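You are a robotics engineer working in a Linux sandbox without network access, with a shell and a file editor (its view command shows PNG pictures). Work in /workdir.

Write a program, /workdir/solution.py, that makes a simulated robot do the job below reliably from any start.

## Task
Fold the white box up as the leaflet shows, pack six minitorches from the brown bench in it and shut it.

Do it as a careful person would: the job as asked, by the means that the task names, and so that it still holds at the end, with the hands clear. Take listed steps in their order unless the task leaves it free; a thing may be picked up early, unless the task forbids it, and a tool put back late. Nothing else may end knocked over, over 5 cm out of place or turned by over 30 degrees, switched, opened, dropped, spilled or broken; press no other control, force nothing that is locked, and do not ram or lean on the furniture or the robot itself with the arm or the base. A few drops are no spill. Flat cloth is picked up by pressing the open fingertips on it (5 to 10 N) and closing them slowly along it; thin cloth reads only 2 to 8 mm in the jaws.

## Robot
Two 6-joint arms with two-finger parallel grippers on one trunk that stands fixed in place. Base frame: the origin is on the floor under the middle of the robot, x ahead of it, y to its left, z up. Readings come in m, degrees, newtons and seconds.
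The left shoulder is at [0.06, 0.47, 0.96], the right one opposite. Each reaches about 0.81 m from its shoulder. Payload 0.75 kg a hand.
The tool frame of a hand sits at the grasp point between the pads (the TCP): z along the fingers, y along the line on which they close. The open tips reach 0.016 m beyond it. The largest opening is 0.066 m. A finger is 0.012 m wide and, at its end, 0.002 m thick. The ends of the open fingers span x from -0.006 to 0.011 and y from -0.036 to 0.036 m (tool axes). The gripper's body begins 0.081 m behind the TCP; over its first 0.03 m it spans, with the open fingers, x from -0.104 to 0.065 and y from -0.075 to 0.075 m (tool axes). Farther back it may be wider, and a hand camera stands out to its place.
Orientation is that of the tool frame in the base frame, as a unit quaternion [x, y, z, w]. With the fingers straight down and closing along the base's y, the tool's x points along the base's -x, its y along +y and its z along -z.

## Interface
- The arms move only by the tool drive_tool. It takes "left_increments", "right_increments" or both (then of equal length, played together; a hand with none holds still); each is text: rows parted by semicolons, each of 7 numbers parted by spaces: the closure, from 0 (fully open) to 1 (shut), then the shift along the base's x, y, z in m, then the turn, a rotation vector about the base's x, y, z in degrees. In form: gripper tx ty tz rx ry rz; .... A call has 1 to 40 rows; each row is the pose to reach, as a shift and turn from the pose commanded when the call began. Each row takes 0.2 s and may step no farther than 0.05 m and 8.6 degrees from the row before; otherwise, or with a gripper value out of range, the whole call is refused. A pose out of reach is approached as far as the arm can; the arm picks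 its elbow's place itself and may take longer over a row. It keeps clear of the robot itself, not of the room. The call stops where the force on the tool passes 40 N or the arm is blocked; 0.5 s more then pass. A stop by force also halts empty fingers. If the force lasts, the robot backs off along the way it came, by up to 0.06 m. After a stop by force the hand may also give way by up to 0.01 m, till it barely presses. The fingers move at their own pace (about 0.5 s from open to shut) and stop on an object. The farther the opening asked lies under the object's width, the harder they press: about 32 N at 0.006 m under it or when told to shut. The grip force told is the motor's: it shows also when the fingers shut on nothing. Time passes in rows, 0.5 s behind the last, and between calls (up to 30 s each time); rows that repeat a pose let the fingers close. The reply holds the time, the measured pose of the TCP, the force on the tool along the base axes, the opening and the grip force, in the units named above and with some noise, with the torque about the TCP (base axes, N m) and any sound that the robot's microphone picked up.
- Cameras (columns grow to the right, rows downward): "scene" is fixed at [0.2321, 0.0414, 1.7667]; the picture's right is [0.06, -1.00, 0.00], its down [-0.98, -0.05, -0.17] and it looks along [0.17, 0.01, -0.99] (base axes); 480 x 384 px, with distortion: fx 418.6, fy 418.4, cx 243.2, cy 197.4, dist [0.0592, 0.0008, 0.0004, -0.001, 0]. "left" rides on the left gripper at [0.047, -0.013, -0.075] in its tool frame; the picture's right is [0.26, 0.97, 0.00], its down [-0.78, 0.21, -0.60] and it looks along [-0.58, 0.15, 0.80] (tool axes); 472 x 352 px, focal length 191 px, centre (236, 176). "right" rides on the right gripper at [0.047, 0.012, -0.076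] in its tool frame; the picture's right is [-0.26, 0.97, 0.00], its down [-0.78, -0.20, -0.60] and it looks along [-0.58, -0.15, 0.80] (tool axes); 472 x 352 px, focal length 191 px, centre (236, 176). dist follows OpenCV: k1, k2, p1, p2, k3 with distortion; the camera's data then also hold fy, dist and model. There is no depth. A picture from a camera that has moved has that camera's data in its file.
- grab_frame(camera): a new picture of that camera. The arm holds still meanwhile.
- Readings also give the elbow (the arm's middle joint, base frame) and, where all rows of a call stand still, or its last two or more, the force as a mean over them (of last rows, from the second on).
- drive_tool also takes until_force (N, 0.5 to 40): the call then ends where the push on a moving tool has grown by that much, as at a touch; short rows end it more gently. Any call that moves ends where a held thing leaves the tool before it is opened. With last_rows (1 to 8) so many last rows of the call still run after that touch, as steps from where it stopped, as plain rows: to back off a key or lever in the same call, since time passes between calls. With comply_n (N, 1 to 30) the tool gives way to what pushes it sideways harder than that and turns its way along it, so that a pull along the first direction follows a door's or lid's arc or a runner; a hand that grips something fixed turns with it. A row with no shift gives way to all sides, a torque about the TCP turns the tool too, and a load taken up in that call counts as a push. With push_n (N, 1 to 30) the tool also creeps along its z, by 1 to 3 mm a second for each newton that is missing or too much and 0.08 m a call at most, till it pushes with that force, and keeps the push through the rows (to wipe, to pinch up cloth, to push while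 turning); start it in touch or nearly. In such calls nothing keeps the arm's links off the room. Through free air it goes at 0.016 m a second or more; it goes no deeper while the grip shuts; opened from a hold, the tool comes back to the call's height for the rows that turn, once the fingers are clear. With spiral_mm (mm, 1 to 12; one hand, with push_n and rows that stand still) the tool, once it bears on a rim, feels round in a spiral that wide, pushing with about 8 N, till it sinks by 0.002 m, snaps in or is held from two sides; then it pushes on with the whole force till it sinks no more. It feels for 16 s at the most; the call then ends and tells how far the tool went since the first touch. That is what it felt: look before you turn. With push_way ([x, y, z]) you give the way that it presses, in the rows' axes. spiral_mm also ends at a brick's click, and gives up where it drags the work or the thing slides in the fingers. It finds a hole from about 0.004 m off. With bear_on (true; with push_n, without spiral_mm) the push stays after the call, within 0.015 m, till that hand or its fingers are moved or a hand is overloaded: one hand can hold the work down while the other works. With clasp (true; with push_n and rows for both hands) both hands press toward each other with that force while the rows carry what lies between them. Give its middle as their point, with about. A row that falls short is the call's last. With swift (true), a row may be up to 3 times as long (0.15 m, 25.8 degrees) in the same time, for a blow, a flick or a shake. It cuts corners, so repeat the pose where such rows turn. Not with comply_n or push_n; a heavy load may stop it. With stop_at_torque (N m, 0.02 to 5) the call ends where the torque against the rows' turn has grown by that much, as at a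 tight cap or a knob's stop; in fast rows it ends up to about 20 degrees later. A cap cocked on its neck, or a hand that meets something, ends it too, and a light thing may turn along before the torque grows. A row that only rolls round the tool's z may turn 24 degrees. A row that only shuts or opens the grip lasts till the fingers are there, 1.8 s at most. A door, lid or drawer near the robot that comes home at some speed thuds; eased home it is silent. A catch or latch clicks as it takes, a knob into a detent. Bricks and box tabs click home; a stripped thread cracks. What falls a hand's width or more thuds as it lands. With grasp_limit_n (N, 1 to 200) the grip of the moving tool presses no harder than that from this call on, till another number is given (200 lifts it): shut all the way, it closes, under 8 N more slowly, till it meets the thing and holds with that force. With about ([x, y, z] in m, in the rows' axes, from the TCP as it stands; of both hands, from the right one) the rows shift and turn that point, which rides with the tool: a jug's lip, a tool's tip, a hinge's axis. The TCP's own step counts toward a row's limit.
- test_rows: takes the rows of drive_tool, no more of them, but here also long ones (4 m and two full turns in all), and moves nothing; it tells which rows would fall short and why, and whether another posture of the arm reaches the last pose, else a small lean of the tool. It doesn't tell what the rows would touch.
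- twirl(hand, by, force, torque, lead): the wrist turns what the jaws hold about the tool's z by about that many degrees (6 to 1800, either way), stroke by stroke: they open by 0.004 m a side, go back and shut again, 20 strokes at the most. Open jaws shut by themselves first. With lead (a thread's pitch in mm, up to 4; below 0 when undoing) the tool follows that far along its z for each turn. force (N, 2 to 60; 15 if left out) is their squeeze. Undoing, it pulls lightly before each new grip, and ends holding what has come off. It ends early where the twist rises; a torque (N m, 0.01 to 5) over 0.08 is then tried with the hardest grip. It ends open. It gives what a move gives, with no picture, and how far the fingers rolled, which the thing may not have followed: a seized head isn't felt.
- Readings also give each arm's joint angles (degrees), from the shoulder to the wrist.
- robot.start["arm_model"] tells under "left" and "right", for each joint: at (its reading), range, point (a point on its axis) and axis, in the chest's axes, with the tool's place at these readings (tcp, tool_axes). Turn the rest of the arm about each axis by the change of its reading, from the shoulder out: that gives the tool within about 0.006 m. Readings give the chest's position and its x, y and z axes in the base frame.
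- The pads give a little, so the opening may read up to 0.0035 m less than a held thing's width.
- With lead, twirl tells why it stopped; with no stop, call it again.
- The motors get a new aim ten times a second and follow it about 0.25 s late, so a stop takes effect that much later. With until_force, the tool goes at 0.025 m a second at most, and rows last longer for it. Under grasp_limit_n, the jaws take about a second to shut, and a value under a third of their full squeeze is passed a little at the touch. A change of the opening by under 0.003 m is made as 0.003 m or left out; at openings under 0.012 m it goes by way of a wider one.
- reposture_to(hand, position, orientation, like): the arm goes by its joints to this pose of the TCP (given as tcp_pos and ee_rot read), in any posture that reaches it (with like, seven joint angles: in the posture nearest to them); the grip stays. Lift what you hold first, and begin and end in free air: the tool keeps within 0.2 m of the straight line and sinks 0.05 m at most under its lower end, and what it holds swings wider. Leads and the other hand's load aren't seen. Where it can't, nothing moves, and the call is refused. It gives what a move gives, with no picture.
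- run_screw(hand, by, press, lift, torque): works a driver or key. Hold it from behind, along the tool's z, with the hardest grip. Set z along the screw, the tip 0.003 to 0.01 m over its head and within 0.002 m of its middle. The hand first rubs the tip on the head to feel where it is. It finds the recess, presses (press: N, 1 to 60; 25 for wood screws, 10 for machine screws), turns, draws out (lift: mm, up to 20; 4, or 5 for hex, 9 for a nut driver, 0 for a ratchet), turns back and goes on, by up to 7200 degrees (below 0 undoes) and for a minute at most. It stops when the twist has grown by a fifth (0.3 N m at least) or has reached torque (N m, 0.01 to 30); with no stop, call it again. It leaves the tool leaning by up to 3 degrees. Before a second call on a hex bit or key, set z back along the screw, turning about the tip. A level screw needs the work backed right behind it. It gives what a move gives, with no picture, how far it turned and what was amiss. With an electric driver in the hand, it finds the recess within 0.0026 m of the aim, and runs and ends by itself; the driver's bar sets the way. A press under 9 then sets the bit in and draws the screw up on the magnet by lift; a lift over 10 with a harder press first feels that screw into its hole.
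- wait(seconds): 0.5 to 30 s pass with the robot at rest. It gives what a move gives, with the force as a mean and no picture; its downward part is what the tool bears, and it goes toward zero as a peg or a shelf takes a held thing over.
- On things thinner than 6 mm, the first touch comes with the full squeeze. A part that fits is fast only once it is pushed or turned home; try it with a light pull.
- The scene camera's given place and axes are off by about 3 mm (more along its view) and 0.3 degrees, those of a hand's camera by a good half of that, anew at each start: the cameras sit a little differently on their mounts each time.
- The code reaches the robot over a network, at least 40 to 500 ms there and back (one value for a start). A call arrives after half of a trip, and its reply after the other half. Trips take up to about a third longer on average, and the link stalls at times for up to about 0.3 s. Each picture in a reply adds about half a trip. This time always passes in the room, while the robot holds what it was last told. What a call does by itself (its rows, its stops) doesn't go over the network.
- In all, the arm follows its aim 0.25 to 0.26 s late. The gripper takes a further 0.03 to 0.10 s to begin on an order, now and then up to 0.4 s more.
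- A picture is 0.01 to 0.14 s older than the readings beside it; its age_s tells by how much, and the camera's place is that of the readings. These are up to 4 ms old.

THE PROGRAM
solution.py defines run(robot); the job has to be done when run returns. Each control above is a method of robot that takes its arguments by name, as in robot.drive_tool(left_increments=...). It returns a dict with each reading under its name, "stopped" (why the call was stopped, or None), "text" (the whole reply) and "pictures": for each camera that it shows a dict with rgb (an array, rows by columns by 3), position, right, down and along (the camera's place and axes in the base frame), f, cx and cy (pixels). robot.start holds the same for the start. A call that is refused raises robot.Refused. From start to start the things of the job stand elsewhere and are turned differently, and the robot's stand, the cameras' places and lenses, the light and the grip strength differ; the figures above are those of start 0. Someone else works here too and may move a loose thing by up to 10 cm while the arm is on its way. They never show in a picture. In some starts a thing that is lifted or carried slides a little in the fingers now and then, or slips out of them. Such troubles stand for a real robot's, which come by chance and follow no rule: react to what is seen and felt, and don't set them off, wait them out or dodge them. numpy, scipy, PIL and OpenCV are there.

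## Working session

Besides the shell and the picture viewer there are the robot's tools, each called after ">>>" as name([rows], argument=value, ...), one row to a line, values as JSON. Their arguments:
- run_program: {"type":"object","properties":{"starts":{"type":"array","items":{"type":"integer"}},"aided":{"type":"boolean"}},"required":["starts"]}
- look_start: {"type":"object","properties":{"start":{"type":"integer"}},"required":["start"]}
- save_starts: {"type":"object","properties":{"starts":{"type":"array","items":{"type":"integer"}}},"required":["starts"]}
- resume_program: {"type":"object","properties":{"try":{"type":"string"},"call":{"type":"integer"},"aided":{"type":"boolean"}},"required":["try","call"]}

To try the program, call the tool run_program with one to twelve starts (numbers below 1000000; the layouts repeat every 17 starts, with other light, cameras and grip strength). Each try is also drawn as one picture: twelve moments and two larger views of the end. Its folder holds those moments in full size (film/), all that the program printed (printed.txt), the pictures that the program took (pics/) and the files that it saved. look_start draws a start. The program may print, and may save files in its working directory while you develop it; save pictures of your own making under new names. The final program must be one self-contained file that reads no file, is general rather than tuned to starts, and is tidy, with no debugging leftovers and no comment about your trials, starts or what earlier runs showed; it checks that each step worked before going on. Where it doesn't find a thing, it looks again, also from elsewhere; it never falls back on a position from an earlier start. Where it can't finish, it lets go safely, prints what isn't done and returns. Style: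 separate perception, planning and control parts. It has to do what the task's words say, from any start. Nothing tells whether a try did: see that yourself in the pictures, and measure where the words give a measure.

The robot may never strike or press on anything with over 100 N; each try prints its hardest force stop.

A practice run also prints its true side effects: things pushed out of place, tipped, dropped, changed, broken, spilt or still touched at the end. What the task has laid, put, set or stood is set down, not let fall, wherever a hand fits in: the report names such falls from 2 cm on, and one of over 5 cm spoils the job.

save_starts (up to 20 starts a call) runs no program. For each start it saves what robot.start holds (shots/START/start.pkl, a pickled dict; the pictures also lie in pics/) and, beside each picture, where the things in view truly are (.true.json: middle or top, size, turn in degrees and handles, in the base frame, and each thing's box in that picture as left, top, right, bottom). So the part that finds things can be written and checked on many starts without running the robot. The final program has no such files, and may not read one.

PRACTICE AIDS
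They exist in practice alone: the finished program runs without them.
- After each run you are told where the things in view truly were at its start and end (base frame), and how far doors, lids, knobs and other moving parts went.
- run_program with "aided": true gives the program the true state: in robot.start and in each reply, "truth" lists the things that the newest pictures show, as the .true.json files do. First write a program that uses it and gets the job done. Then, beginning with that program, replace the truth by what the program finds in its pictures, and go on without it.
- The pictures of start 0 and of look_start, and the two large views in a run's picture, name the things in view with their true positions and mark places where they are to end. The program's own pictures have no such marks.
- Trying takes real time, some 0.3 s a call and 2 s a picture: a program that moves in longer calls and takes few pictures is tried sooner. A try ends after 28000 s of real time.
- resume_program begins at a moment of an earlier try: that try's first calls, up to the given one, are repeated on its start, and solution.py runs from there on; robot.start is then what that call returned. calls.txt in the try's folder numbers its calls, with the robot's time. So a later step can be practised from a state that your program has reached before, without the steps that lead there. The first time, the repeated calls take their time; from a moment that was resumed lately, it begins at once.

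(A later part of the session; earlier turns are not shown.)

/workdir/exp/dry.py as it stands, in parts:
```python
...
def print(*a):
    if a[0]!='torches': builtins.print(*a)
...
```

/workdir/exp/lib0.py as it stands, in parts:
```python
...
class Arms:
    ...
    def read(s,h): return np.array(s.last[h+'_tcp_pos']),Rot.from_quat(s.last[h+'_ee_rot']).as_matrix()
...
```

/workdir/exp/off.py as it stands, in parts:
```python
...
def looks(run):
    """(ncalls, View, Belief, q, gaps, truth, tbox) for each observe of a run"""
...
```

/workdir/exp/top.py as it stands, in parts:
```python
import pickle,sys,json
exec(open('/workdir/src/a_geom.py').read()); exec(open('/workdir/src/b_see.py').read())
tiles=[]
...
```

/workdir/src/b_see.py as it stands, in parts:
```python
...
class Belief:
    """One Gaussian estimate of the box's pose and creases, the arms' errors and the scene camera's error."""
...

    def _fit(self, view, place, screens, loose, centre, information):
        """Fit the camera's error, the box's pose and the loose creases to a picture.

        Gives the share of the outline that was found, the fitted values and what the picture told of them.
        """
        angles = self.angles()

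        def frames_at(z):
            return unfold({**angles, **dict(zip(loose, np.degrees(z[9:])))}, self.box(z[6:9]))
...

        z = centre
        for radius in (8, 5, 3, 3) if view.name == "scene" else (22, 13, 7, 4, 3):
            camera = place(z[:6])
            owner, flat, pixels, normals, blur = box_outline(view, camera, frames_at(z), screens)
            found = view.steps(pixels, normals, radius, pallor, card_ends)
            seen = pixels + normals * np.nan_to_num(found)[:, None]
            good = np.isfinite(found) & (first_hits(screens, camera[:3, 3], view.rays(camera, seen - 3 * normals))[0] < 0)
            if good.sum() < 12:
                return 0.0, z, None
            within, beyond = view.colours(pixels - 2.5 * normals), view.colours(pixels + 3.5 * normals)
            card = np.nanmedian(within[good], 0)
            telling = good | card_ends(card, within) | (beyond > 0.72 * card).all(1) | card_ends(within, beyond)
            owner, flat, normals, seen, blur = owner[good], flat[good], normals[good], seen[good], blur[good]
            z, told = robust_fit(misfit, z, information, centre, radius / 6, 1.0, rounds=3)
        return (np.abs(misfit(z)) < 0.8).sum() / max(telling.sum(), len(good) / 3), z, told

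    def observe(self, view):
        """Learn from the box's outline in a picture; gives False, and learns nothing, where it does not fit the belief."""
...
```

```bash
cd /workdir && cat src/d_ctl.py; cat mk.sh; cat exp/dev.py
```

```text
# ======================================================================================
# Control
# ======================================================================================

STIFFNESS = np.array([75.0, 230.0, 225.0, 60.0, 58.0, 20.0])
LEAST_GAP_CHANGE = 3.2 * MM
ROW_SHIFT, ROW_TURN = 0.049, 8.4


def servo_lag(chain, q):
    """By how much each joint's command must lead it: against its weight, and against its friction."""
    lever = chain.levers(q)
    sag = [0, 0.04 + lever[1] @ [0.22, -1.69, -1.18], -0.42, -2.2 * lever[3, 2], 0.05 - 1.8 * lever[4, 2], 0.05]
    rub = [0.22, 0.16 + 0.48 * abs(lever[1].sum()), 0.2 + 0.38 * abs(lever[2].sum()), 0.12, 0.1, 0.28]
    return np.radians(sag), np.radians(rub)


class Arm:
    """What has been asked of one arm: the joint readings wanted, and the command that should bring them."""

    def __init__(self, side, start):
        self.side = side
        self.chain = Chain(side, start)
        self.q = read_joints(self.chain, start, side)
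        self.gap = start[side + "_finger_gap"]
        self.asked_gap = OPEN_GAP
        self.restart()

    def restart(self, command=None):
        """Begin anew from a known command, or from one that is guessed to hold the arm where it is."""
        self.adrift = command is None
        self.command = self.chain.tool(self.q + 0.75 * servo_lag(self.chain, self.q)[0]) if self.adrift else command
        self.goal = self.q.copy()
        self.push, self.point = NO_PUSH, TIP
        self.strain, self.slide, self.trim = np.zeros((3, 6))

    def holding(self):
        """The row that keeps the arm as it is meant to be."""
        return self.goal, self.asked_gap, self.push, self.point

    def lead(self, q, push, point):
        """The pose to command next, so that the joints come to read q while a point of the tool pushes."""
        strain = self.chain.jacobian(q).T @ np.r_[push, cross(self.chain.tool(q)[:3, :3] @ point, push)] / STIFFNESS
        self.slide = np.clip(self.slide + (q - self.goal + strain - self.strain) / np.radians(0.04), -1, 1)
        self.trim *= np.exp(-np.abs(q - self.goal).sum() / 0.3)
        self.goal, self.push, self.point, self.strain = q, push, point, strain
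        sag, rub = servo_lag(self.chain, q)
        return self.chain.tool(q + strain + sag + rub * self.slide + self.trim)

    def correct(self):
        """Lean the command against the error that is left."""
        error = self.goal - self.q
        off = np.abs(error) > np.radians([0.06, 0.06, 0.08, 0.15, 0.15, 0.4])
        back = off & (np.sign(error) != np.sign(self.slide))
        self.trim += np.where(back, 0.6, 0.9) * error * off
        self.slide = np.where(back, 0.7 * np.sign(error), self.slide)

    def spell(self, rows, final):
        """The text of drive_tool for rows of (joint readings, gap, push, its point)."""
        origin, lines = self.command, []
        for q, gap, push, point in rows:
            if abs(gap - self.asked_gap) > LEAST_GAP_CHANGE or gap == final:
                self.asked_gap = gap
            last, wanted = self.command, self.lead(q, push, point)
            excess = max(np.linalg.norm((wanted - last)[:3, 3]) / ROW_SHIFT, angle_between(last, wanted) / ROW_TURN)
            self.command = blend(last, wanted, 1 / excess) if excess > 1 else wanted
            row = [1 - np.clip(self.asked_gap / OPEN_GAP, 0, 1), *(self.command[:3, 3] - origin[:3, 3]),
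                   *np.degrees(rotvec(self.command[:3, :3] @ origin[:3, :3].T))]
            lines.append(" ".join("%.6f" % v for v in row))
        return ";".join(lines)


class Rig:
    """The robot with its belief: moves in true poses and takes pictures."""

    def __init__(self, robot):
        self.robot = robot
        self.reply = robot.start
        self.clicks = 0
        self.arms = {side: Arm(side, robot.start) for side in HANDS}
        self.belief = Belief({side: arm.chain for side, arm in self.arms.items()})
        self.troubles = (Trouble, robot.Refused)

    def _take(self, reply):
        self.reply = reply
        self.clicks += reply["text"].count("click")
        for side, arm in self.arms.items():
            arm.q = read_joints(arm.chain, reply, side)
            arm.gap = reply[side + "_finger_gap"]

    def squeeze(self, side):
        return self.reply[side + "_grasp_force"]

    def force(self, side):
        return np.array(self.reply[side + "_wrist_force"])

    def tool(self, side):
        return self.belief.tool(side, self.arms[side].q)

    def aimed(self, side):
        return self.belief.tool(side, self.arms[side].goal)

    def error(self, side):
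        return carry(self.tool(side), TIP) - carry(self.aimed(side), TIP)

    def picture(self, camera):
        return View(camera, self.robot.grab_frame(camera=camera)["pictures"][camera],
                    {side: arm.q for side, arm in self.arms.items()}, {side: arm.gap for side, arm in self.arms.items()})

    def anchor(self, side, T):
        """Go by the joints to a read pose, which makes the arm's command known."""
        self._take(self.robot.reposture_to(hand=side, position=T[:3, 3].tolist(),
                                           orientation=Rotation.from_matrix(T[:3, :3]).as_quat().tolist()))
        self.arms[side].restart(T)

    def solve(self, side, T):
        q = self.belief.joints(side, T)
        if joint_room(q) < 0:
            raise Trouble("the %s hand cannot reach %s" % (side, np.round(T[:3, 3], 3)))
        return q

    def _swing(self, side, q, end):
        """Joint readings along a straight line in joint space, easing into its end."""
        path = [self.arms[side].chain.tool(q + (end - q) * share) for share in np.linspace(0, 1, 13)]
        pace = max(max(np.linalg.norm(B[:3, 3] - A[:3, 3]) / 0.036, angle_between(A, B) / 6.8) for A, B in zip(path, path[1:]))
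        count = int(np.ceil(12 * pace + 1e-3))
        return [q + (end - q) * share for share in np.r_[np.arange(1, count) / count, 1 - 0.3 / count, 1]]

    @staticmethod
    def _rows_needed(last, station):
        A, B = last.T @ pose(station.point), station.T @ pose(station.point)
        opening = 0 if None in (last.gap, station.gap) else abs(station.gap - last.gap)
        return int(np.ceil(max(np.linalg.norm(B[:3, 3] - A[:3, 3]) / station.step, angle_between(A, B) / 6.5,
                               np.linalg.norm(station.push - last.push) / 7, opening / 0.013, 1e-3)))

    def _line(self, side, last, station, count):
        """Joint readings that lead the station's point of the tool to it in a straight line."""
        A, B = last.T @ pose(station.point), station.T @ pose(station.point)
        return [self.solve(side, blend(A, B, k / count) @ pose(-station.point)) for k in range(1, count + 1)]

    def _present(self, side):
        return Station(self.aimed(side), self.arms[side].asked_gap, self.arms[side].push)

    def track(self, side, stations, counts=None):
        last, q, rows = self._present(side), self.arms[side].goal, []
        for n, station in enumerate(stations):
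            gap = last.gap if station.gap is None else station.gap
            if station.step == SWING:
                path = self._swing(side, q, self.solve(side, station.T))
            else:
                path = self._line(side, last, station, counts[n] if counts else self._rows_needed(last, station))
            for k, q in enumerate(path + path[-1:] * station.dwell, 1):
                left = max(1 - k / len(path), 0)
                rows.append((q, gap + (last.gap - gap) * left, station.push + (last.push - station.push) * left, station.point))
            last = Station(station.T, gap, station.push)
        return rows

    def _drive(self, parts, options):
        commands = {side: self.arms[side].command for side in parts}
        texts = {side + "_increments": self.arms[side].spell(*part) for side, part in parts.items()}
        try:
            self._take(self.robot.drive_tool(**texts, **options))
        except self.robot.Refused:
            for side, command in commands.items():
                self.arms[side].restart(command)
            raise

    def play(self, tracks, unbroken=False, **options):
        """Run rows for one hand or for both; a call that ends as a held thing leaves is taken up again, unless unbroken."""
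        count = max(len(rows) for rows in tracks.values())
        tracks = {side: rows + rows[-1:] * (count - len(rows)) for side, rows in tracks.items()}
        first = 0
        while first < count:
            last = min(first + 40, count)
            self._drive({side: (rows[first:last], rows[-1][1]) for side, rows in tracks.items()}, options)
            stop = self.reply["stopped"] or ""
            if stop or "out of reach" in self.reply["text"]:
                for side, arm in self.arms.items():
                    tracks.setdefault(side, [arm.holding()] * count)
                    arm.restart()
                if "left the tool" not in stop:
                    raise Trouble("a move was cut short (%s)" % (stop or "out of reach"))
                if unbroken:
                    return
                last = first + int(re.search(r"row (\d+)", stop).group(1)) - 1
            first = last

    def move(self, left=None, right=None, **options):
        for side, way in zip(HANDS, (left, right)):
            if way and way[0].step == SWING and self.arms[side].adrift:
                self.anchor(side, self.arms[side].command)
        self.play({side: self.track(side, way) for side, way in zip(HANDS, (left, right)) if way}, **options)

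    def duet(self, left, right, **options):
        """Both hands pass their stations pair by pair."""
        ways = dict(zip(HANDS, (left, right)))
        counts = np.max([list(map(self._rows_needed, [self._present(side), *way], way)) for side, way in ways.items()], 0)
        self.play({side: self.track(side, way, list(counts)) for side, way in ways.items()}, **options)

    def go(self, side, *stations, **options):
        self.move(**{side: stations}, **options)

    def settle(self, *sides, within=1.0 * MM, tries=2):
        """In free air, bring the fingertips to where they are aimed."""
        for _ in range(tries):
            off = [side for side in sides if np.linalg.norm(self.error(side)) > within]
            if not off:
                return
            for side in off:
                self.arms[side].correct()
            self.play({side: [(self.arms[side].goal, self.arms[side].asked_gap, NO_PUSH, TIP)] for side in off})
#!/bin/sh
# mk.sh first last [run-prefix]  (steps first..last-1; from that run's mark) ; or mk.sh eN run mark
cd /workdir; cat src/[a-f]_*.py exp/dev.py > solution.py
case $1 in e*) cat exp/$1.py >> solution.py; R=$2; M=$3;; *) echo "def main(robot): steps(robot,$1,$2)" >> solution.py; R=$3; M=$1;; esac
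if [ -n "$R" ]; then f=$(ls runs/$R*/mark_$M.pkl); echo "STATE='$(base64 -w0 $f)'" >> solution.py; grep "MARK $M " $(dirname $f)/trace.txt; echo $f; else echo "STATE=None" >> solution.py; fi
python3 -m py_compile solution.py

import pickle, time, builtins, traceback
np.set_printoptions(precision=1,suppress=True,linewidth=200)
NAMES={'left side':'near side','right side':'far side','left back ear':'near back ear','left front ear':'near front ear','right back ear':'far back ear','right front ear':'far front ear','back wall':'back','front wall':'front','wall top':'ridge','inner wall':'inner','lid':'lid','lid flap':'flap','left lid wing':'near wing','right lid wing':'far wing'}
def print(*a,**k):
    with open('trace.txt','a') as f: builtins.print(*a,file=f)
    if a and str(a[0]).startswith(('TROUBLE','!','A mishap','Not yet','Giving','The ')): builtins.print(*a)
def short(n): return ''.join(w[0] for w in n.split()).upper() if ' ' in n else n
class Rec:
    def __init__(s,robot):
        s.base=0; s.r=robot; s.start=robot.start; s.log=[('start',{},robot.start)]; s.Refused=robot.Refused; s.truth={}; s.tbox=None; s.fresh=set(); s.t=0; s.eat(robot.start)
    def eat(s,r):
        s.t=r.get('time_s',s.t)
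        if 'truth' in r: s.fresh=set()
        for t in r.get('truth',[]):
            if t['name']=='white box': s.tbox=t
            elif t['name'].startswith('white box') and 'now' in t: s.truth[NAMES[t['name'][10:]]]=t['now']; s.fresh.add(NAMES[t['name'][10:]])
    def __getattr__(s,n):
        f=getattr(s.r,n)
        def g(**k):
            r=f(**k); s.log.append((n,k,r)); s.eat(r)
            odd=[l for l in r.get('text','').split('\n') if l and not l.startswith(('left_','right_','chest','time','left j','right j','stops so far','truth'))]
            if odd and n!='grab_frame': print('   #%d SAYS'%s.ncalls(),[o[:110] for o in odd])
            return r
        return g
    def note(s,*a): s.log.append(('note',{},a))
    def ncalls(s): return s.base+sum(1 for l in s.log if l[0] not in('note','start'))
    def save(s):
        for l in s.log:
            if l[0]!='note' and 'pictures' in l[2]:
                for p in l[2]['pictures'].values(): p['rgb']=np.asarray(p['rgb'],np.uint8)
        pickle.dump(s.log,open('log.pkl','wb'))
def truebox(r):
    b=r.tbox
    return '%d %d %d y%d t%d'%(*np.round(np.array(b['centre'])*1000),b['yaw'],b['tilt']) if b else ''
def tell(job,tag):
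    rig=job.rig; r=rig.robot; Bi=inverse(rig.belief.box()); o=[]
    for h in HANDS:
        p=carry(Bi@rig.tool(h),TIP)*1000
        if p[2]<250 and abs(p[1])<400: o.append('%s%s e%s g%.1f/%.0f F%.0f'%(h[0],np.round(p).astype(int),np.round(Bi[:3,:3]@rig.error(h)*1000).astype(int),rig.arms[h].gap*1000,rig.squeeze(h),rig.force(h)[2]))
    print('#%d %.0fs'%(r.ncalls(),r.t),tag,*o,'|',truebox(r),' '.join('%s%.0f'%(short(n),a) for n,a in r.truth.items() if abs(a)>2 and n in r.fresh))
Skills.tell=tell
REC=[None]
_observe=Belief.observe
def observe(B,view):
    q,gaps=view.q,view.gaps
    r=REC[0]
    if r is None: return _observe(B,view)
    r.note('belief',view.name,{k:(v.copy() if hasattr(v,'copy') else v) for k,v in B.__dict__.items() if k!='chains'},q,gaps,r.ncalls(),dict(r.truth),r.tbox)
    ok=_observe(B,view); b=B.x[:3]; t=r.tbox
    err='d(%.0f %.0f %.0f)'%(*(b[:2]-t['centre'][:2])*1000,np.degrees(b[2])-t['yaw']) if t else '(%.0f %.0f %.0f)'%(*b[:2]*1000,np.degrees(b[2]))
    print('  see#%d'%r.ncalls(),view.name,'ok' if ok else 'BAD','%.2f x%.0f'%B.last[:2],B.last[2] if len(B.last[2])>1 else '',err,' '.join('%s%.0f%s'%(short(n),a,'/%.0f'%r.truth[n] if n in r.fresh else '') for n,a in B.angles().items() if abs(a)>2 and B.doubt(n)>0.1))
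    return ok
Belief.observe=observe
def mark(rig,name):
    r=rig.robot
    blob=pickle.dumps((rig.__dict__|{'robot':None,'troubles':None,'reply':{k:v for k,v in rig.reply.items() if k not in('pictures','truth')},'arms':{h:a.__dict__|{'chain':a.chain.__dict__} for h,a in rig.arms.items()},'belief':{k:v for k,v in rig.belief.__dict__.items() if k!='chains'}},r.ncalls(),r.truth,r.tbox))
    open('mark_%s.pkl'%name,'wb').write(blob); print('MARK',name,r.ncalls())
def restore(robot):
    import base64
    d,robot.base,robot.truth,robot.tbox=pickle.loads(base64.b64decode(STATE))
    def make(c,d): o=c.__new__(c); o.__dict__.update(d); return o
    arms={h:make(Arm,a|{'chain':make(Chain,a['chain'])}) for h,a in d['arms'].items()}
    return make(Rig,{'clicks':0}|d|{'robot':robot,'troubles':(Trouble,robot.Refused),'arms':arms,'belief':make(Belief,d['belief']|{'chains':{h:a.chain for h,a in arms.items()}})})
def steps(robot,first=0,last=99):
    rig=restore(robot) if STATE else Rig(robot); skills=Skills(rig)
    if not STATE: skills.begin()
    for k,step in list(enumerate(steps_of(rig)))[first:last]:
        mark(rig,str(k)); print('STEP',k,step[0],'%.0fs'%robot.t); skills.carry_out(*step)
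    mark(rig,'end')
    for side in HANDS: skills.fly(side,PARK[side])
    print('The end')
def run(robot):
    r=REC[0]=Rec(robot)
    try: main(r)
    except Trouble as e: print('TROUBLE',e)
    except Exception: print('TROUBLE',traceback.format_exc()[-900:])
    finally: r.save()
```

```bash
cd /workdir && ls runs/069_start31 runs/069_start31/film; for s in 23 27 28 29 31 39 49 50 41 37 35 34; do echo "== $s"; grep "^torches" runs/069_start$s/trace.txt | tail -1; done
```

```text
runs/069_start31:
calls.txt
film
film.png
log.pkl
mark_0.pkl
mark_1.pkl
mark_10.pkl
mark_11.pkl
mark_12.pkl
mark_13.pkl
mark_14.pkl
mark_2.pkl
mark_3.pkl
mark_4.pkl
mark_5.pkl
mark_6.pkl
mark_7.pkl
mark_8.pkl
mark_9.pkl
mark_end.pkl
pics
printed.txt
solution.py
trace.txt

runs/069_start31/film:
00_0s.png
01_33s.png
02_90s.png
03_127s.png
04_191s.png
05_308s.png
06_433s.png
07_678s.png
08_763s.png
09_864s.png
10_1004s.png
11_1117s.png
== 23
torches [(-40, -38, 1), (-37, 3, -2), (37, 6, 3), (-42, 46, -1), (46, -36, 0), (43, 47, -1)]
== 27
torches [(-39, -40, 0), (-40, 3, -2), (-40, 46, 1), (43, -36, 1), (43, 6, 2), (41, 47, -1)]
== 28
torches [(-40, -40, 1), (-40, 3, 1), (-39, 45, -1), (42, -38, 0), (42, 3, 2), (44, 46, 2)]
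== 29
torches [(-43, -37, 2), (-39, 6, -1), (-41, 43, 0), (41, -39, -1), (43, 6, 1), (46, 44, 1)]
== 31
torches [(-36, -41, 1), (38, -38, 3), (-39, 1, -2), (-40, 46, -1), (44, 5, 0), (45, 46, -1)]
== 39
torches [(-43, -37, -2), (-35, 9, 1), (38, 7, 1), (-40, 46, 0), (41, -37, 2), (42, 45, 0)]
== 49
torches [(-39, -39, 0), (-38, 6, -3), (-38, 38, -1), (37, 5, 2), (38, 41, 2), (47, -39, 2)]
== 50
torches [(-39, -42, 1), (-41, 3, -1), (-40, 45, 1), (45, -36, 1), (44, 5, -1), (41, 47, 0)]
== 41
torches [(-37, -41, 1), (37, -38, 3), (-41, 2, 1), (-36, 43, -2), (37, 46, 1), (43, 4, -1)]
== 37
torches [(-38, -41, 1), (38, -39, 2), (-39, 2, 1), (-41, 43, -1), (43, 5, -1), (46, 44, 1)]
== 35
torches [(-38, -39, 0), (36, -39, 2), (-40, 3, 0), (-36, 43, -1), (36, 46, 1), (42, 5, 2)]
== 34
torches [(-40, -39, -1), (-41, 2, -2), (-40, 46, 1), (42, -37, 1), (43, 6, 0), (43, 47, 1)]
```

View /workdir/runs/069_start31/film.png

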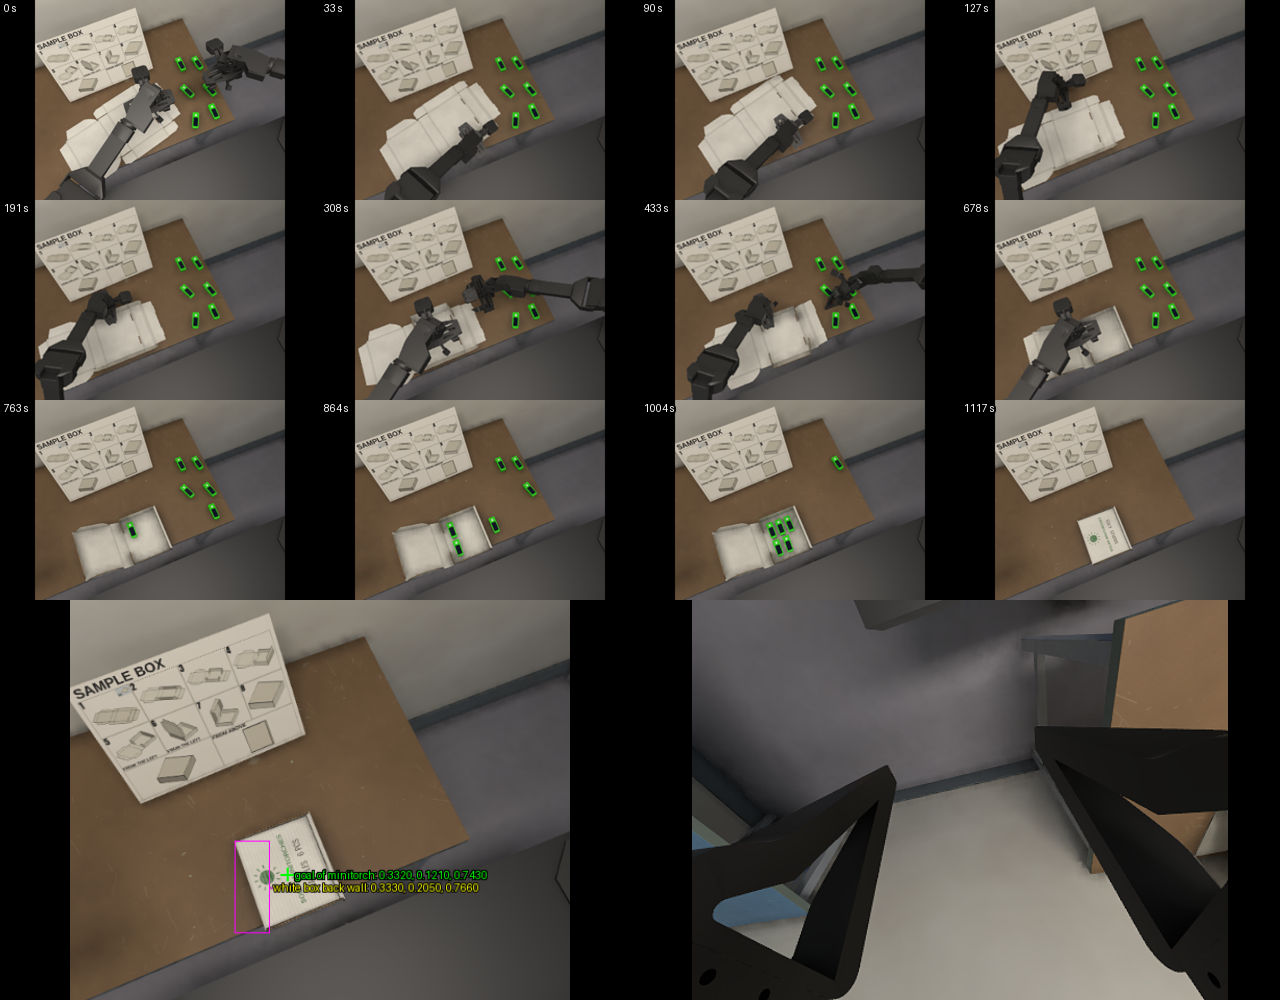

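View /workdir/runs/069_start27/film.png

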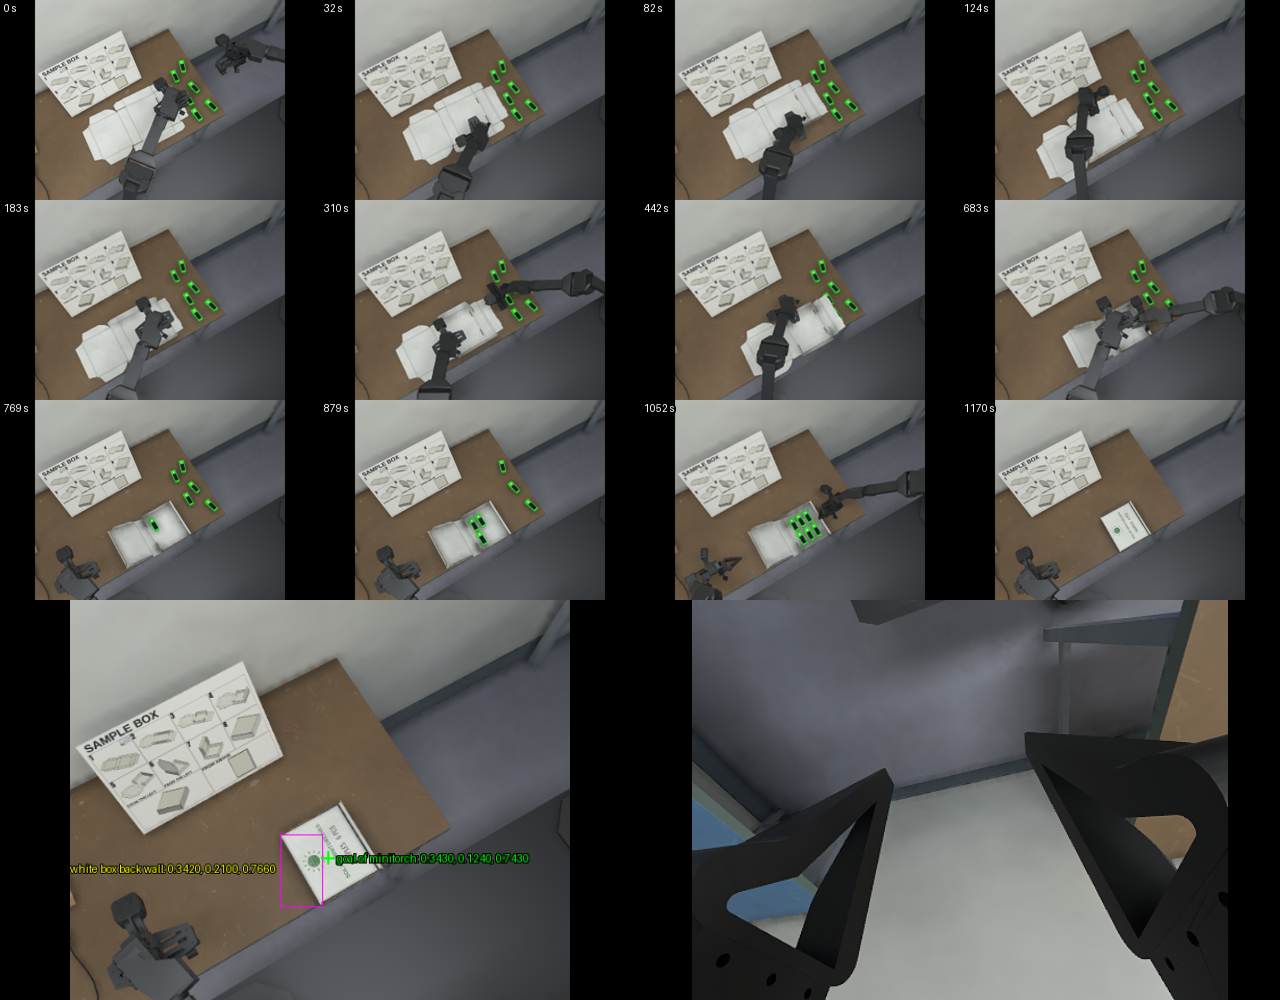

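```bash
cd /workdir && cat exp/ovl.py | head -50; python3 exp/ovl.py 1 069_start27:379 069_start27:382 069_start27:385 069_start31:439 069_start50:413 069_start49:461
```

```text
exec(open('/workdir/exp/off.py').read())
# ovl.py zoom run:call[:k] ...   overlay of the outline after observe (or as believed if it is rejected)
def overlay(spec,zoom):
    run,call,*k=spec.split(':'); n,v,B,q,gaps,truth,tbox=[l for l in looks(run) if l[0]==int(call)][int(k[0]) if k else 0]
    ok=B.observe(v); c=B.camera(v)
    scr=[b for b in B.screens(q,gaps) if b[0].distance(carry(inverse(b[1]),c[:3,3]))>0]
    _,_,px,nm,bl=box_outline(v,c,B.frames(),scr); f=v.steps(px,nm,4,pallor,card_ends)
    im=cv2.resize(np.uint8(v.rgb[...,::-1]),None,fx=zoom,fy=zoom,interpolation=cv2.INTER_CUBIC)
    for p,g in zip(px,f): cv2.circle(im,tuple(np.int32(p*zoom)),int(zoom//2+1),(0,0,255) if np.isnan(g) else (0,200,0) if abs(g)<1.2 else (255,0,0),-1)
    cv2.putText(im,'%s %s %.2f'%(spec,ok,B.last[0]),(5,20),0,0.6,(0,255,255),2)
    return cv2.resize(im,(int(472*zoom),int(352*zoom)))
if __name__=='__main__':
    o=[overlay(a,float(sys.argv[1])) for a in sys.argv[2:]]
    while len(o)%2 and len(o)>1: o.append(o[0]*0)
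    cv2.imwrite('/workdir/v/a.png',np.vstack([np.hstack(o[k:k+2]) for k in range(0,len(o),2)]))
```

View /workdir/v/a.png

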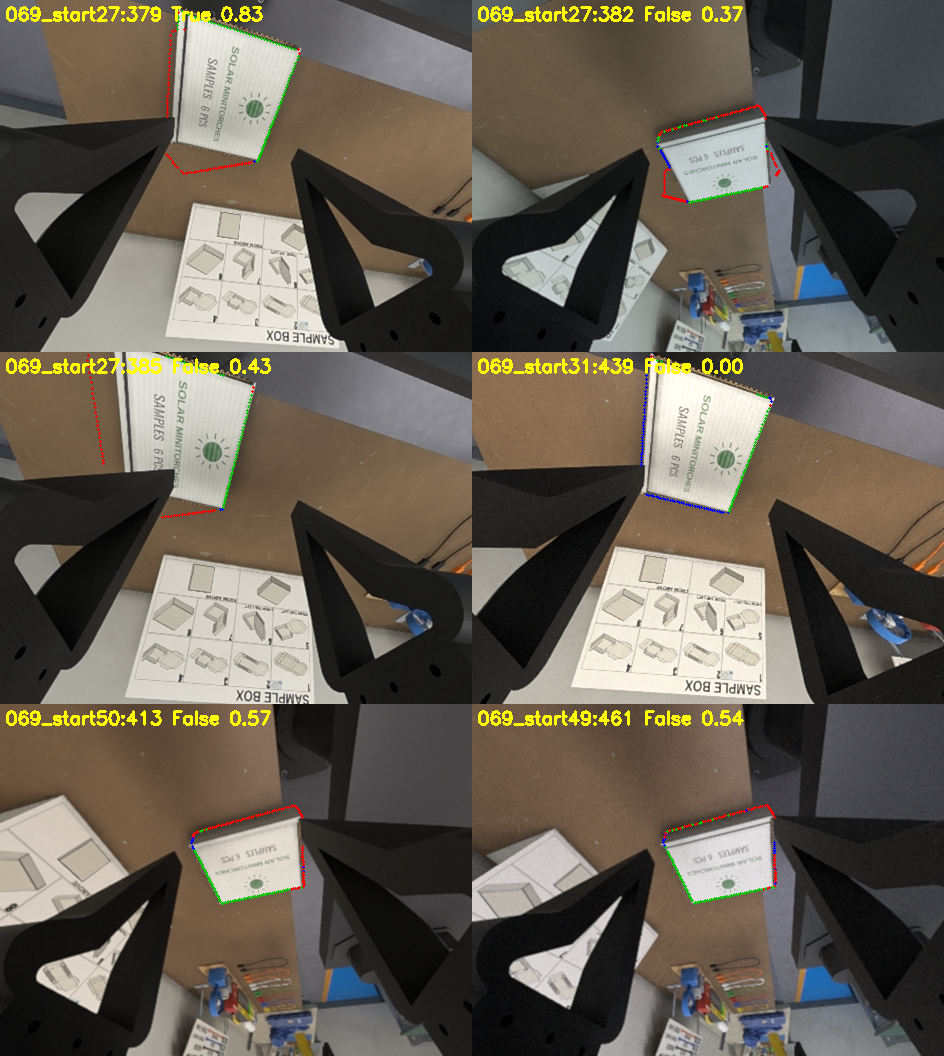

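```bash
cd /workdir && cat src/a_geom.py
```

```text
import functools
import itertools
import re

import cv2
import numpy as np
from scipy.ndimage import map_coordinates
from scipy.spatial import ConvexHull
from scipy.spatial.transform import Rotation

MM = 0.001
HANDS = ("left", "right")
BENCH = 0.74
UP = np.array([0.0, 0.0, 1.0])


class Trouble(Exception):
    """A step that could not be brought about."""


def other_hand(side):
    return HANDS[1 - HANDS.index(side)]


# ======================================================================================
# Geometry (poses are 4 x 4 matrices, in metres)
# ======================================================================================

def unit(v):
    v = np.asarray(v, float)
    return v / np.linalg.norm(v)


def cross(a, b):
    return np.array([a[1] * b[2] - a[2] * b[1], a[2] * b[0] - a[0] * b[2], a[0] * b[1] - a[1] * b[0]])


def spin(rotvec):
    return cv2.Rodrigues(np.asarray(rotvec, float))[0]


def turn(axis, degrees):
    return spin(unit(axis) * np.radians(degrees))


def rotvec(R):
    return Rotation.from_matrix(R).as_rotvec()


def pose(p=(0, 0, 0), R=None):
    T = np.eye(4)
    T[:3, 3] = p
    if R is not None:
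        T[:3, :3] = R
    return T


def inverse(T):
    return pose(-T[:3, :3].T @ T[:3, 3], T[:3, :3].T)


def carry(T, points):
    return np.asarray(points, float) @ T[:3, :3].T + T[:3, 3]


def nudge(six):
    """The pose of a small shift (first three) and turn (last three)."""
    return pose(six[:3], spin(six[3:]))


def blend(A, B, share):
    R = spin(rotvec(B[:3, :3] @ A[:3, :3].T) * share) @ A[:3, :3]
    return pose(A[:3, 3] + share * (B[:3, 3] - A[:3, 3]), R)


def axes(z, y):
    """Tool axes from the way the fingers point and, roughly, the line they close on."""
    z = unit(z)
    y = unit(np.asarray(y, float) - z * np.dot(y, z))
    return np.column_stack([cross(y, z), y, z])


def angle_between(A, B):
    return np.degrees(np.arccos(np.clip((np.trace(B[:3, :3] @ A[:3, :3].T) - 1) / 2, -1, 1)))


def sin(degrees):
    return np.sin(np.radians(degrees))


def cos(degrees):
    return np.cos(np.radians(degrees))


def wrap(radians):
    return (radians + np.pi) % (2 * np.pi) - np.pi


class Solid:
    """A convex body, kept as its corners and the planes that bound it."""

    def __init__(self, corners):
        self.corners = np.asarray(corners, float)
        hull = ConvexHull(self.corners)
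        self.planes = np.unique(hull.equations.round(7), axis=0)
        self.edges = {tuple(sorted(set(hull.simplices[i]) & set(hull.simplices[j])))
                      for i, around in enumerate(hull.neighbors) for j in around
                      if hull.equations[i, :3] @ hull.equations[j, :3] < 0.999}

    @functools.cache
    def skin(self, spacing):
        """Points along its edges."""
        ends = [self.corners[list(edge)] for edge in self.edges]
        return np.concatenate([np.linspace(a, b, int(np.linalg.norm(b - a) / spacing) + 2) for a, b in ends])

    def hit(self, origins, rays):
        """How far each ray goes till it enters; infinite where it passes by."""
        slope = np.atleast_2d(rays) @ self.planes[:, :3].T
        slope[np.abs(slope) < 1e-9] = 1e-9
        reach = -(origins @ self.planes[:, :3].T + self.planes[:, 3]) / slope
        enter = np.where(slope < 0, reach, -np.inf).max(1)
        leave = np.where(slope > 0, reach, np.inf).min(1)
        return np.where((enter < leave) & (leave > 0), enter, np.inf)

    def distance(self, points):
        """A lower bound of the distance to each point; below zero inside."""
        return (points @ self.planes[:, :3].T + self.planes[:, 3]).max(-1)


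# ======================================================================================
# Model of the arms
# ======================================================================================

JOINT_LOW = np.radians([-175, -104, 2, -175, -105, -175])
JOINT_HIGH = np.radians([175, 70, 178, 175, 126, 175])


def _about_y(a):
    c, s = np.cos(a), np.sin(a)
    return np.array([[c, 0, s], [0, 1, 0], [-s, 0, c]])


def _about_z(a):
    c, s = np.cos(a), np.sin(a)
    return np.array([[c, -s, 0], [s, c, 0], [0, 0, 1]])


class Chain:
    """Kinematics of one arm: shoulder, elbow and a spherical wrist."""

    UPPER = np.array([0.0598, 0.0, 0.3])
    FORE, HAND = 0.2996, 0.1997

    def __init__(self, side, start):
        self.sign = -1.0 if side == "left" else 1.0
        self.shoulder = np.array(start["arm_model"][side]["point"][1]) + np.array(start["chest position"])

    def links(self, q):
        """The tool's pose, the elbow, the wrist and the six joint axes."""
        upper = _about_z(self.sign * q[0]) @ _about_y(q[1])
        fore = upper @ _about_y(q[2])
        pitch = fore @ _about_z(self.sign * q[3]) @ _about_y(q[4])
        elbow = self.shoulder + upper @ self.UPPER
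        wrist = elbow + fore[:, 2] * self.FORE
        tool = pose(wrist + pitch[:, 2] * self.HAND, pitch @ _about_z(self.sign * q[5]))
        lines = np.array([self.sign * UP, upper[:, 1], upper[:, 1], self.sign * fore[:, 2], pitch[:, 1],
                          self.sign * pitch[:, 2]])
        return tool, elbow, wrist, lines

    def tool(self, q):
        return self.links(q)[0]

    def jacobian(self, q):
        tool, elbow, wrist, lines = self.links(q)
        pivots = np.array([self.shoulder, self.shoulder, elbow, wrist, wrist, wrist])
        return np.vstack([np.cross(lines, tool[:3, 3] - pivots).T, lines.T])

    def levers(self, q):
        """For each joint, the lever arms of weights at the elbow, the wrist and the tool."""
        tool, elbow, wrist, lines = self.links(q)
        pivots = np.array([self.shoulder, self.shoulder, elbow, wrist, wrist, wrist])
        out = np.array([-np.cross(lines, p - pivots)[:, 2] for p in (elbow, wrist, tool[:3, 3])]).T
        out[2:, 0] = 0
        return out

    def joints(self, T):
        """Joint angles for a pose, with the elbow up and the wrist bent down; None if too far."""
        w = T[:3, 3] - T[:3, 2] * self.HAND - self.shoulder
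        span, upper, offset = np.linalg.norm(w), np.linalg.norm(self.UPPER), np.arctan2(self.UPPER[0], self.UPPER[2])
        if not 0.08 < span < upper + self.FORE - 1e-4:
            return None
        swing = np.arctan2(w[1], w[0])
        lift = np.arctan2(np.hypot(w[0], w[1]), w[2]) - offset
        lift -= np.arccos((upper ** 2 + span ** 2 - self.FORE ** 2) / (2 * upper * span))
        bend = np.pi + offset - np.arccos((upper ** 2 + self.FORE ** 2 - span ** 2) / (2 * upper * self.FORE))
        M = (_about_z(swing) @ _about_y(lift + bend)).T @ T[:3, :3]
        return np.array([self.sign * swing, lift, bend, self.sign * np.arctan2(M[1, 2], M[0, 2]),
                         np.arccos(np.clip(M[2, 2], -1, 1)), self.sign * np.arctan2(M[2, 1], -M[2, 0])])


def joint_room(q):
    """How far joint angles are from their limits, the stretched arm and the straight wrist (radians); below zero if too near."""
    if q is None:
        return -1.0
    return min((q - JOINT_LOW - 0.05).min(), (JOINT_HIGH - 0.02 - q).min(), (q[2] - 0.35) / 3, q[4] - 0.1)


def read_pose(reply, side):
    return pose(reply[side + "_tcp_pos"], Rotation.from_quat(reply[side + "_ee_rot"]).as_matrix())


def read_joints(chain, reply, side):
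    """The joint angles of a reply, sharpened by the finer reading of the tool's pose."""
    q = np.radians(np.delete(reply[side + "_joint angles"], 2))
    tool, read = chain.tool(q), read_pose(reply, side)
    weight = 1 / np.array([0.1 * MM] * 3 + [0.0007] * 3)
    misfit = np.r_[read[:3, 3] - tool[:3, 3], rotvec(read[:3, :3] @ tool[:3, :3].T)] * weight
    J = chain.jacobian(q) * weight[:, None]
    return q + np.linalg.solve(J.T @ J + np.eye(6) / 0.0005 ** 2, J.T @ misfit)


OPEN_GAP = 0.066
FINGER = np.array([(x, y, z) for z, xs, ys in ((16, (-2.6, 7.4), (0.2, 2.2)), (-36, (-21, 19), (5, 23)),
                                               (-55, (-27, 30), (7, 26)), (-81, (-20, 26), (7, 26)))
                   for x in xs for y in ys]) * MM
TIP = np.array([2.4, 0, 16]) * MM


def finger_corners(gap, sign):
    return (FINGER + [0, gap / 2, 0]) * [1, sign, 1]


def _block(xs, ys, zs):
    return Solid(np.array([(x, y, z) for x in xs for y in ys for z in zs]) * MM)


FINGERS = {sign: Solid(finger_corners(0, sign)) for sign in (1, -1)}
RAIL = _block((-26, 30), (-77, 77), (-112, -79))
MOTOR = _block((-30, 30), (-30, 30), (-215, -112))
BULGE = _block((-106, -30), (-25, 25), (-150, -92))
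CAMERA = _block((40, 68), (-28, 28), (-105, -72))
FOREARM = _block((-28, 28), (-28, 28), (-20, 320))


TRUNK_FRONT, TRUNK_TOP = 0.171, 0.866


def hand_bodies(tool, gap):
    fingers = [(FINGERS[sign], tool @ pose([0, sign * gap / 2, 0])) for sign in (1, -1)]
    return fingers + [(solid, tool) for solid in (RAIL, MOTOR, BULGE, CAMERA)]


def arm_bodies(chain, q, tool, gap):
    _, elbow, wrist, lines = chain.links(q)
    return hand_bodies(tool, gap) + [(FOREARM, pose(elbow, axes(wrist - elbow, lines[2]))),
                                     (FOREARM, pose(chain.shoulder, axes(elbow - chain.shoulder, lines[2])))]


# ======================================================================================
# Model of the box (its frame: the middle of the floor at bench level, x across the floor's
# long side and away from the robot, y toward the lid)
# ======================================================================================

CARD = 2.7 * MM


class Panel:
    def __init__(self, parent, hinge, outward, outline):
        self.parent = parent
        self.hinge = np.array([hinge[0] * MM, hinge[1] * MM, CARD / 2])
        self.outward = np.array([*outward, 0.0])
        self.axis = cross(self.outward, UP)
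        self.outline = np.array(outline) * MM
        self.solid = Solid([(*p, z) for p in self.outline for z in (0, CARD)])
        points, along = [], []
        for a, b in zip(self.outline, np.roll(self.outline, -1, 0)):
            count = int(np.linalg.norm(b - a) / (4.5 * MM))
            for k in range(count if count > 1 else 0):
                for z in (0, CARD):
                    points.append([*(a + (b - a) * (k + 0.75) / (count + 0.5)), z])
                    along.append([*unit(b - a), 0])
        self.rim, self.rim_along = np.array(points), np.array(along)

    def fold(self, degrees):
        R = turn(self.axis, degrees)
        return pose(self.hinge - R @ self.hinge, R)


def _panels():
    def across(*half):
        return list(half) + [(-x, y) for x, y in half[::-1]]

    panels = {
        "floor": Panel(None, (0, 0), (0, 1), across((101.5, -86.5), (101.5, 86.5))),
        "front": Panel("floor", (0, -86.5), (0, -1), across((102.5, -134.7), (102.5, -86.5))),
        "ridge": Panel("front", (0, -134.7), (0, -1), across((99, -141.4), (99, -134.7))),
        "inner": Panel("ridge", (0, -141.4), (0, -1), across((96, -189), (99, -141.4))),
        "back": Panel("floor", (0, 86.5), (0, 1), across((101.5, 86.5), (101.5, 134.7))),
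        "lid": Panel("back", (0, 134.7), (0, 1), across((97.5, 134.7), (97.5, 298))),
        "flap": Panel("lid", (0, 298), (0, 1), across((92, 298), (80, 336))),
    }
    for name, s in (("near", -1), ("far", 1)):
        def sided(*outline):
            return [(s * x, y) for x, y in outline]

        panels[name + " side"] = Panel("floor", (s * 101.5, 0), (s, 0),
                                       sided((101.5, -83), (149.6, -83), (149.6, 83), (101.5, 83)))
        panels[name + " front ear"] = Panel(name + " side", (0, -83), (0, -1),
                                            sided((104, -83), (148, -83), (148, -124), (138, -144), (104, -144)))
        panels[name + " back ear"] = Panel(name + " side", (0, 83), (0, 1),
                                           sided((104, 83), (147, 83), (147, 119), (138, 137.5), (104, 137.5)))
        panels[name + " wing"] = Panel("lid", (s * 97.3, 0), (s, 0),
                                       sided((97.3, 290.5), (137, 275), (137, 182), (127.5, 163), (114, 147),
                                             (97.3, 138.5)))
    return panels


PANELS = _panels()
CREASES = [name for name in PANELS if name != "floor"]


def _is_cut(name):
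    """For each point of a panel's rim, whether the card is cut there and not creased."""
    rim, cut = PANELS[name].rim, True
    for other in CREASES:
        if name in (other, PANELS[other].parent):
            cut &= np.abs((rim - PANELS[other].hinge) @ PANELS[other].outward) > 0.5 * MM
    return cut


IS_CUT = np.concatenate([_is_cut(name) for name in PANELS])


def unfold(angles, base=np.eye(4)):
    """Where each panel of the flat blank is carried by the given crease angles (degrees)."""
    frames = {"floor": base}
    for name in CREASES:
        frames[name] = frames[PANELS[name].parent] @ PANELS[name].fold(angles.get(name, 0.0))
    return frames


TORCH = Solid(np.array([(sx * x, sy * y, z) for x, y, z in ((37, 11, 3), (33, 15, 3), (37, 11, 16), (33, 15, 16), (33, 11, 0), (33, 11, 19))
                        for sx in (1, -1) for sy in (1, -1)]) * MM)


def lying(x, y, yaw, level=BENCH):
    return pose([x, y, level], _about_z(yaw))


def heading(T):
    return np.arctan2(T[1, 0], T[0, 0])
```

```bash
cd /workdir && cat exp/off.py; cat exp/evalsee.py
```

```text
import glob,pickle,sys,copy
for f in sorted(glob.glob('/workdir/src/[a-f]_*.py')): exec(open(f).read())
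def looks(run):
    """(ncalls, View, Belief, q, gaps, truth, tbox) for each observe of a run"""
    log=pickle.load(open(glob.glob('/workdir/runs/%s*/log.pkl'%run)[0],'rb'))
    st=pickle.load(open('/workdir/shots/0/start.pkl','rb')) if 'arm_model' not in log[0][2] else log[0][2]
    pics={}; out=[]
    for kind,k,r in log:
        if kind=='grab_frame': pics.update(r['pictures'])
        if kind=='note' and r[0]=='belief':
            _,cam,d,q,gaps,n,truth,tbox=r
            B=Belief({h:Chain(h,st) for h in HANDS}); B.__dict__.update(copy.deepcopy(d))
            out.append((n,View(cam,pics[cam],q,gaps),B,q,gaps,truth,tbox))
    return out
def rig_at(run,name):
    d,*_=pickle.load(open(glob.glob('/workdir/runs/%s*/mark_%s.pkl'%(run,name))[0],'rb'))
    def make(c,d): o=c.__new__(c); o.__dict__.update(d); return o
    arms={h:make(Arm,a|{'chain':make(Chain,a['chain'])}) for h,a in d['arms'].items()}
    return make(Rig,d|{'arms':arms,'belief':make(Belief,d['belief']|{'chains':{h:a.chain for h,a in arms.items()}})})
np.set_printoptions(precision=2,suppress=True,linewidth=200)
_glob=glob.glob
def _g(p):
    exact=_glob(p.replace('*',''))
    return exact or sorted(_glob(p))
glob.glob=_g
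# evalsee.py [-p] runs... : shares per look; with -p also from priors that are off
exec(open('/workdir/exp/off.py').read())
import time
P='-p' in sys.argv; rng=np.random.default_rng(0); S=[]; E=[]; A={}; res={}
for run in [a for a in sys.argv[1:] if a[0]!='-']:
    o=[];last=None;t0=time.process_time()
    for n,v,B,q,gaps,truth,tbox in looks(run):
        if n==last: continue
        last=n; B0=copy.deepcopy(B); B.loosen_box(0.002); k=[B.at["creases"][i] for i,nm in enumerate(CREASES) if B.doubt(nm)>0.02]; B.cov[k,k]+=0.05**2; ok=B.observe(v); S.append(B.last[0])
        if B.last[0]<0.78 or B.last[1]>15: o.append('%d%s:%.2f/%.0f'%(n,v.name[0],*B.last[:2]))
        if ok:
            E.append([*(B.x[:2]-tbox['centre'][:2])*1000])
            for nm,a in B.angles().items():
                if 0.1<B.doubt(nm)<2 and nm in truth: A.setdefault(nm,[]).append(a-truth[nm])
        if P and ok and len(B0.states)==1:
            for d in (0.008,0.02,0.06):
                C=copy.deepcopy(B); a=rng.uniform(0,7); C.x[:3]+=[d*np.cos(a),d*np.sin(a),rng.normal()*d*3]
                ok2=C.follow(v); e=np.linalg.norm(C.x[:2]-B.x[:2])*1000+abs(C.x[2]-B.x[2])*100
                k='rej' if not ok2 else 'good' if e<4 else 'WRONG'; res.setdefault(d,{}).setdefault(k,[]).append('%s:%d%s e%.0f s%.2f'%(run[-2:],n,v.name[0],e,C.last[0]))
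    print(run,' '.join(o),'t%.0f'%(time.process_time()-t0))
print(np.percentile(S,[0,5,10,25,50,75]),'box',np.mean(E,0),np.std(E,0),{k:'%.1f±%.1f'%(np.median(v),np.std(v)) for k,v in A.items()})
for d,r in res.items(): print(d,{k:len(v) for k,v in r.items()},r.get('WRONG',[])[:14])
```

```bash
cd /workdir && cat > exp/dbg.py <<'EOF'
exec(open('/workdir/exp/off.py').read())
import inspect
src=open('/workdir/src/b_see.py').read()
a=src.index('    def _fit(');b=src.index('    def observe(')
body=src[a:b].replace("            if good.sum() < 12:","            print(radius,len(found),np.isfinite(found).sum(),good.sum(),np.round(z[:3]*1000,1),np.round(z[6:8]*1000),np.round(np.degrees(z[8:])))\n            if good.sum() < 12:").replace("            owner, flat, normals, seen, blur = owner[good]","            print('    card',card,'telling',telling.sum(),'within',np.nanmedian(within[~good],0) if (~good).any() else '', 'beyond',np.nanmedian(beyond[~good],0) if (~good).any() else '')\n            owner, flat, normals, seen, blur = owner[good]")
import textwrap
exec(textwrap.dedent(body)); Belief._fit=_fit
run,call,*k=sys.argv[1].split(':'); n,v,B,q,gaps,truth,tbox=[l for l in looks(run) if l[0]==int(call)][0]
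if k: B.states=[B.states[int(k[0])]]
print(B.observe(v),B.last)
EOF
python3 exp/dbg.py 069_start31:439:0; python3 exp/dbg.py 069_start27:379:0;  python3 exp/dbg.py 069_start27:379:2
```

```text
22 122 120 120 [-5.7 -1.1  5.5] [335. 117.] [ 0. 88. 92. 70. 91. 89. 95. 85.]
    card [170.87 162.23 148.55] telling 120 within [186.17 181.27 171.08] beyond [65.06 62.77 61.24]
13 0 0 0 [-5.5 -1.1  3.3] [333. 120.] [-0. 89. 92. 69. 91. 89. 95. 85.]
False (0.0, np.float64(20.84163399361012), [0.0])
22 134 132 132 [6.9 3.9 1.6] [336. 120.] [ 0. 88. 92. 70. 92. 91. 92. 89.]
    card [194.   192.48 183.32] telling 132 within [181.82 180.89 172.68] beyond [98.39 95.34 96.56]
13 118 114 114 [ 7.1  4.  -1.2] [337. 121.] [ 0. 86. 92. 69. 92. 91. 91. 89.]
    card [200.72 199.81 190.59] telling 114 within [185.17 185.04 177.19] beyond [96.5  95.   97.54]
7 135 132 132 [7.  3.9 0.1] [337. 121.] [ 1. 87. 92. 70. 92. 91. 91. 89.]
    card [193.87 192.28 183.43] telling 132 within [193.01 192.99 184.25] beyond [96.22 94.62 96.54]
4 135 131 131 [7.  3.9 0.1] [337. 121.] [ 0. 87. 92. 70. 92. 91. 91. 89.]
    card [193.92 193.4  184.65] telling 131 within [194.89 193.13 184.02] beyond [96.51 94.57 96.72]
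3 134 130 130 [7.  3.9 1. ] [337. 121.] [ 0. 88. 92. 70. 92. 91. 92. 89.]
    card [193.63 191.93 183.08] telling 130 within [198.75 198.33 189.51] beyond [95.88 93.25 94.29]
True (np.float64(0.7153846153846154), np.float64(0.4714542282228092), [0.72])
22 200 145 145 [6.9 3.9 1.6] [336. 120.] [ 0. 52. 58. 70. 92. 91. 92. 89.]
    card [164.75 161.41 151.54] telling 199 within [119.03  96.77  72.55] beyond [120.44  98.02  73.2 ]
13 172 121 121 [ 7.1  4.  -1.2] [337. 121.] [ 1. 86. 35. 69. 92. 88. 91. 89.]
    card [203.   202.11 193.23] telling 169 within [117.5   95.88  71.49] beyond [117.28  95.16  71.09]
7 141 126 126 [7.  3.9 0.9] [337. 121.] [ 0. 87. 84. 70. 92. 87. 91. 89.]
    card [198.91 196.79 187.69] telling 137 within [112.78  91.84  68.98] beyond [115.14  94.19  70.3 ]
4 117 111 111 [7.  3.9 1.1] [337. 121.] [ 0. 88. 89. 65. 92. 91. 91. 90.]
    card [200.84 199.34 189.48] telling 113 within [191.29 190.54 182.11] beyond [97.25 93.56 85.69]
3 120 106 106 [7.  3.9 1.4] [338. 121.] [ 0. 88. 89. 70. 92. 91. 92. 89.]
    card [200.69 199.88 190.21] telling 116 within [112.8   98.23  78.25] beyond [113.88  93.75  71.41]
True (np.float64(0.8275862068965517), np.float64(12.873734464141982), [0.83])
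```

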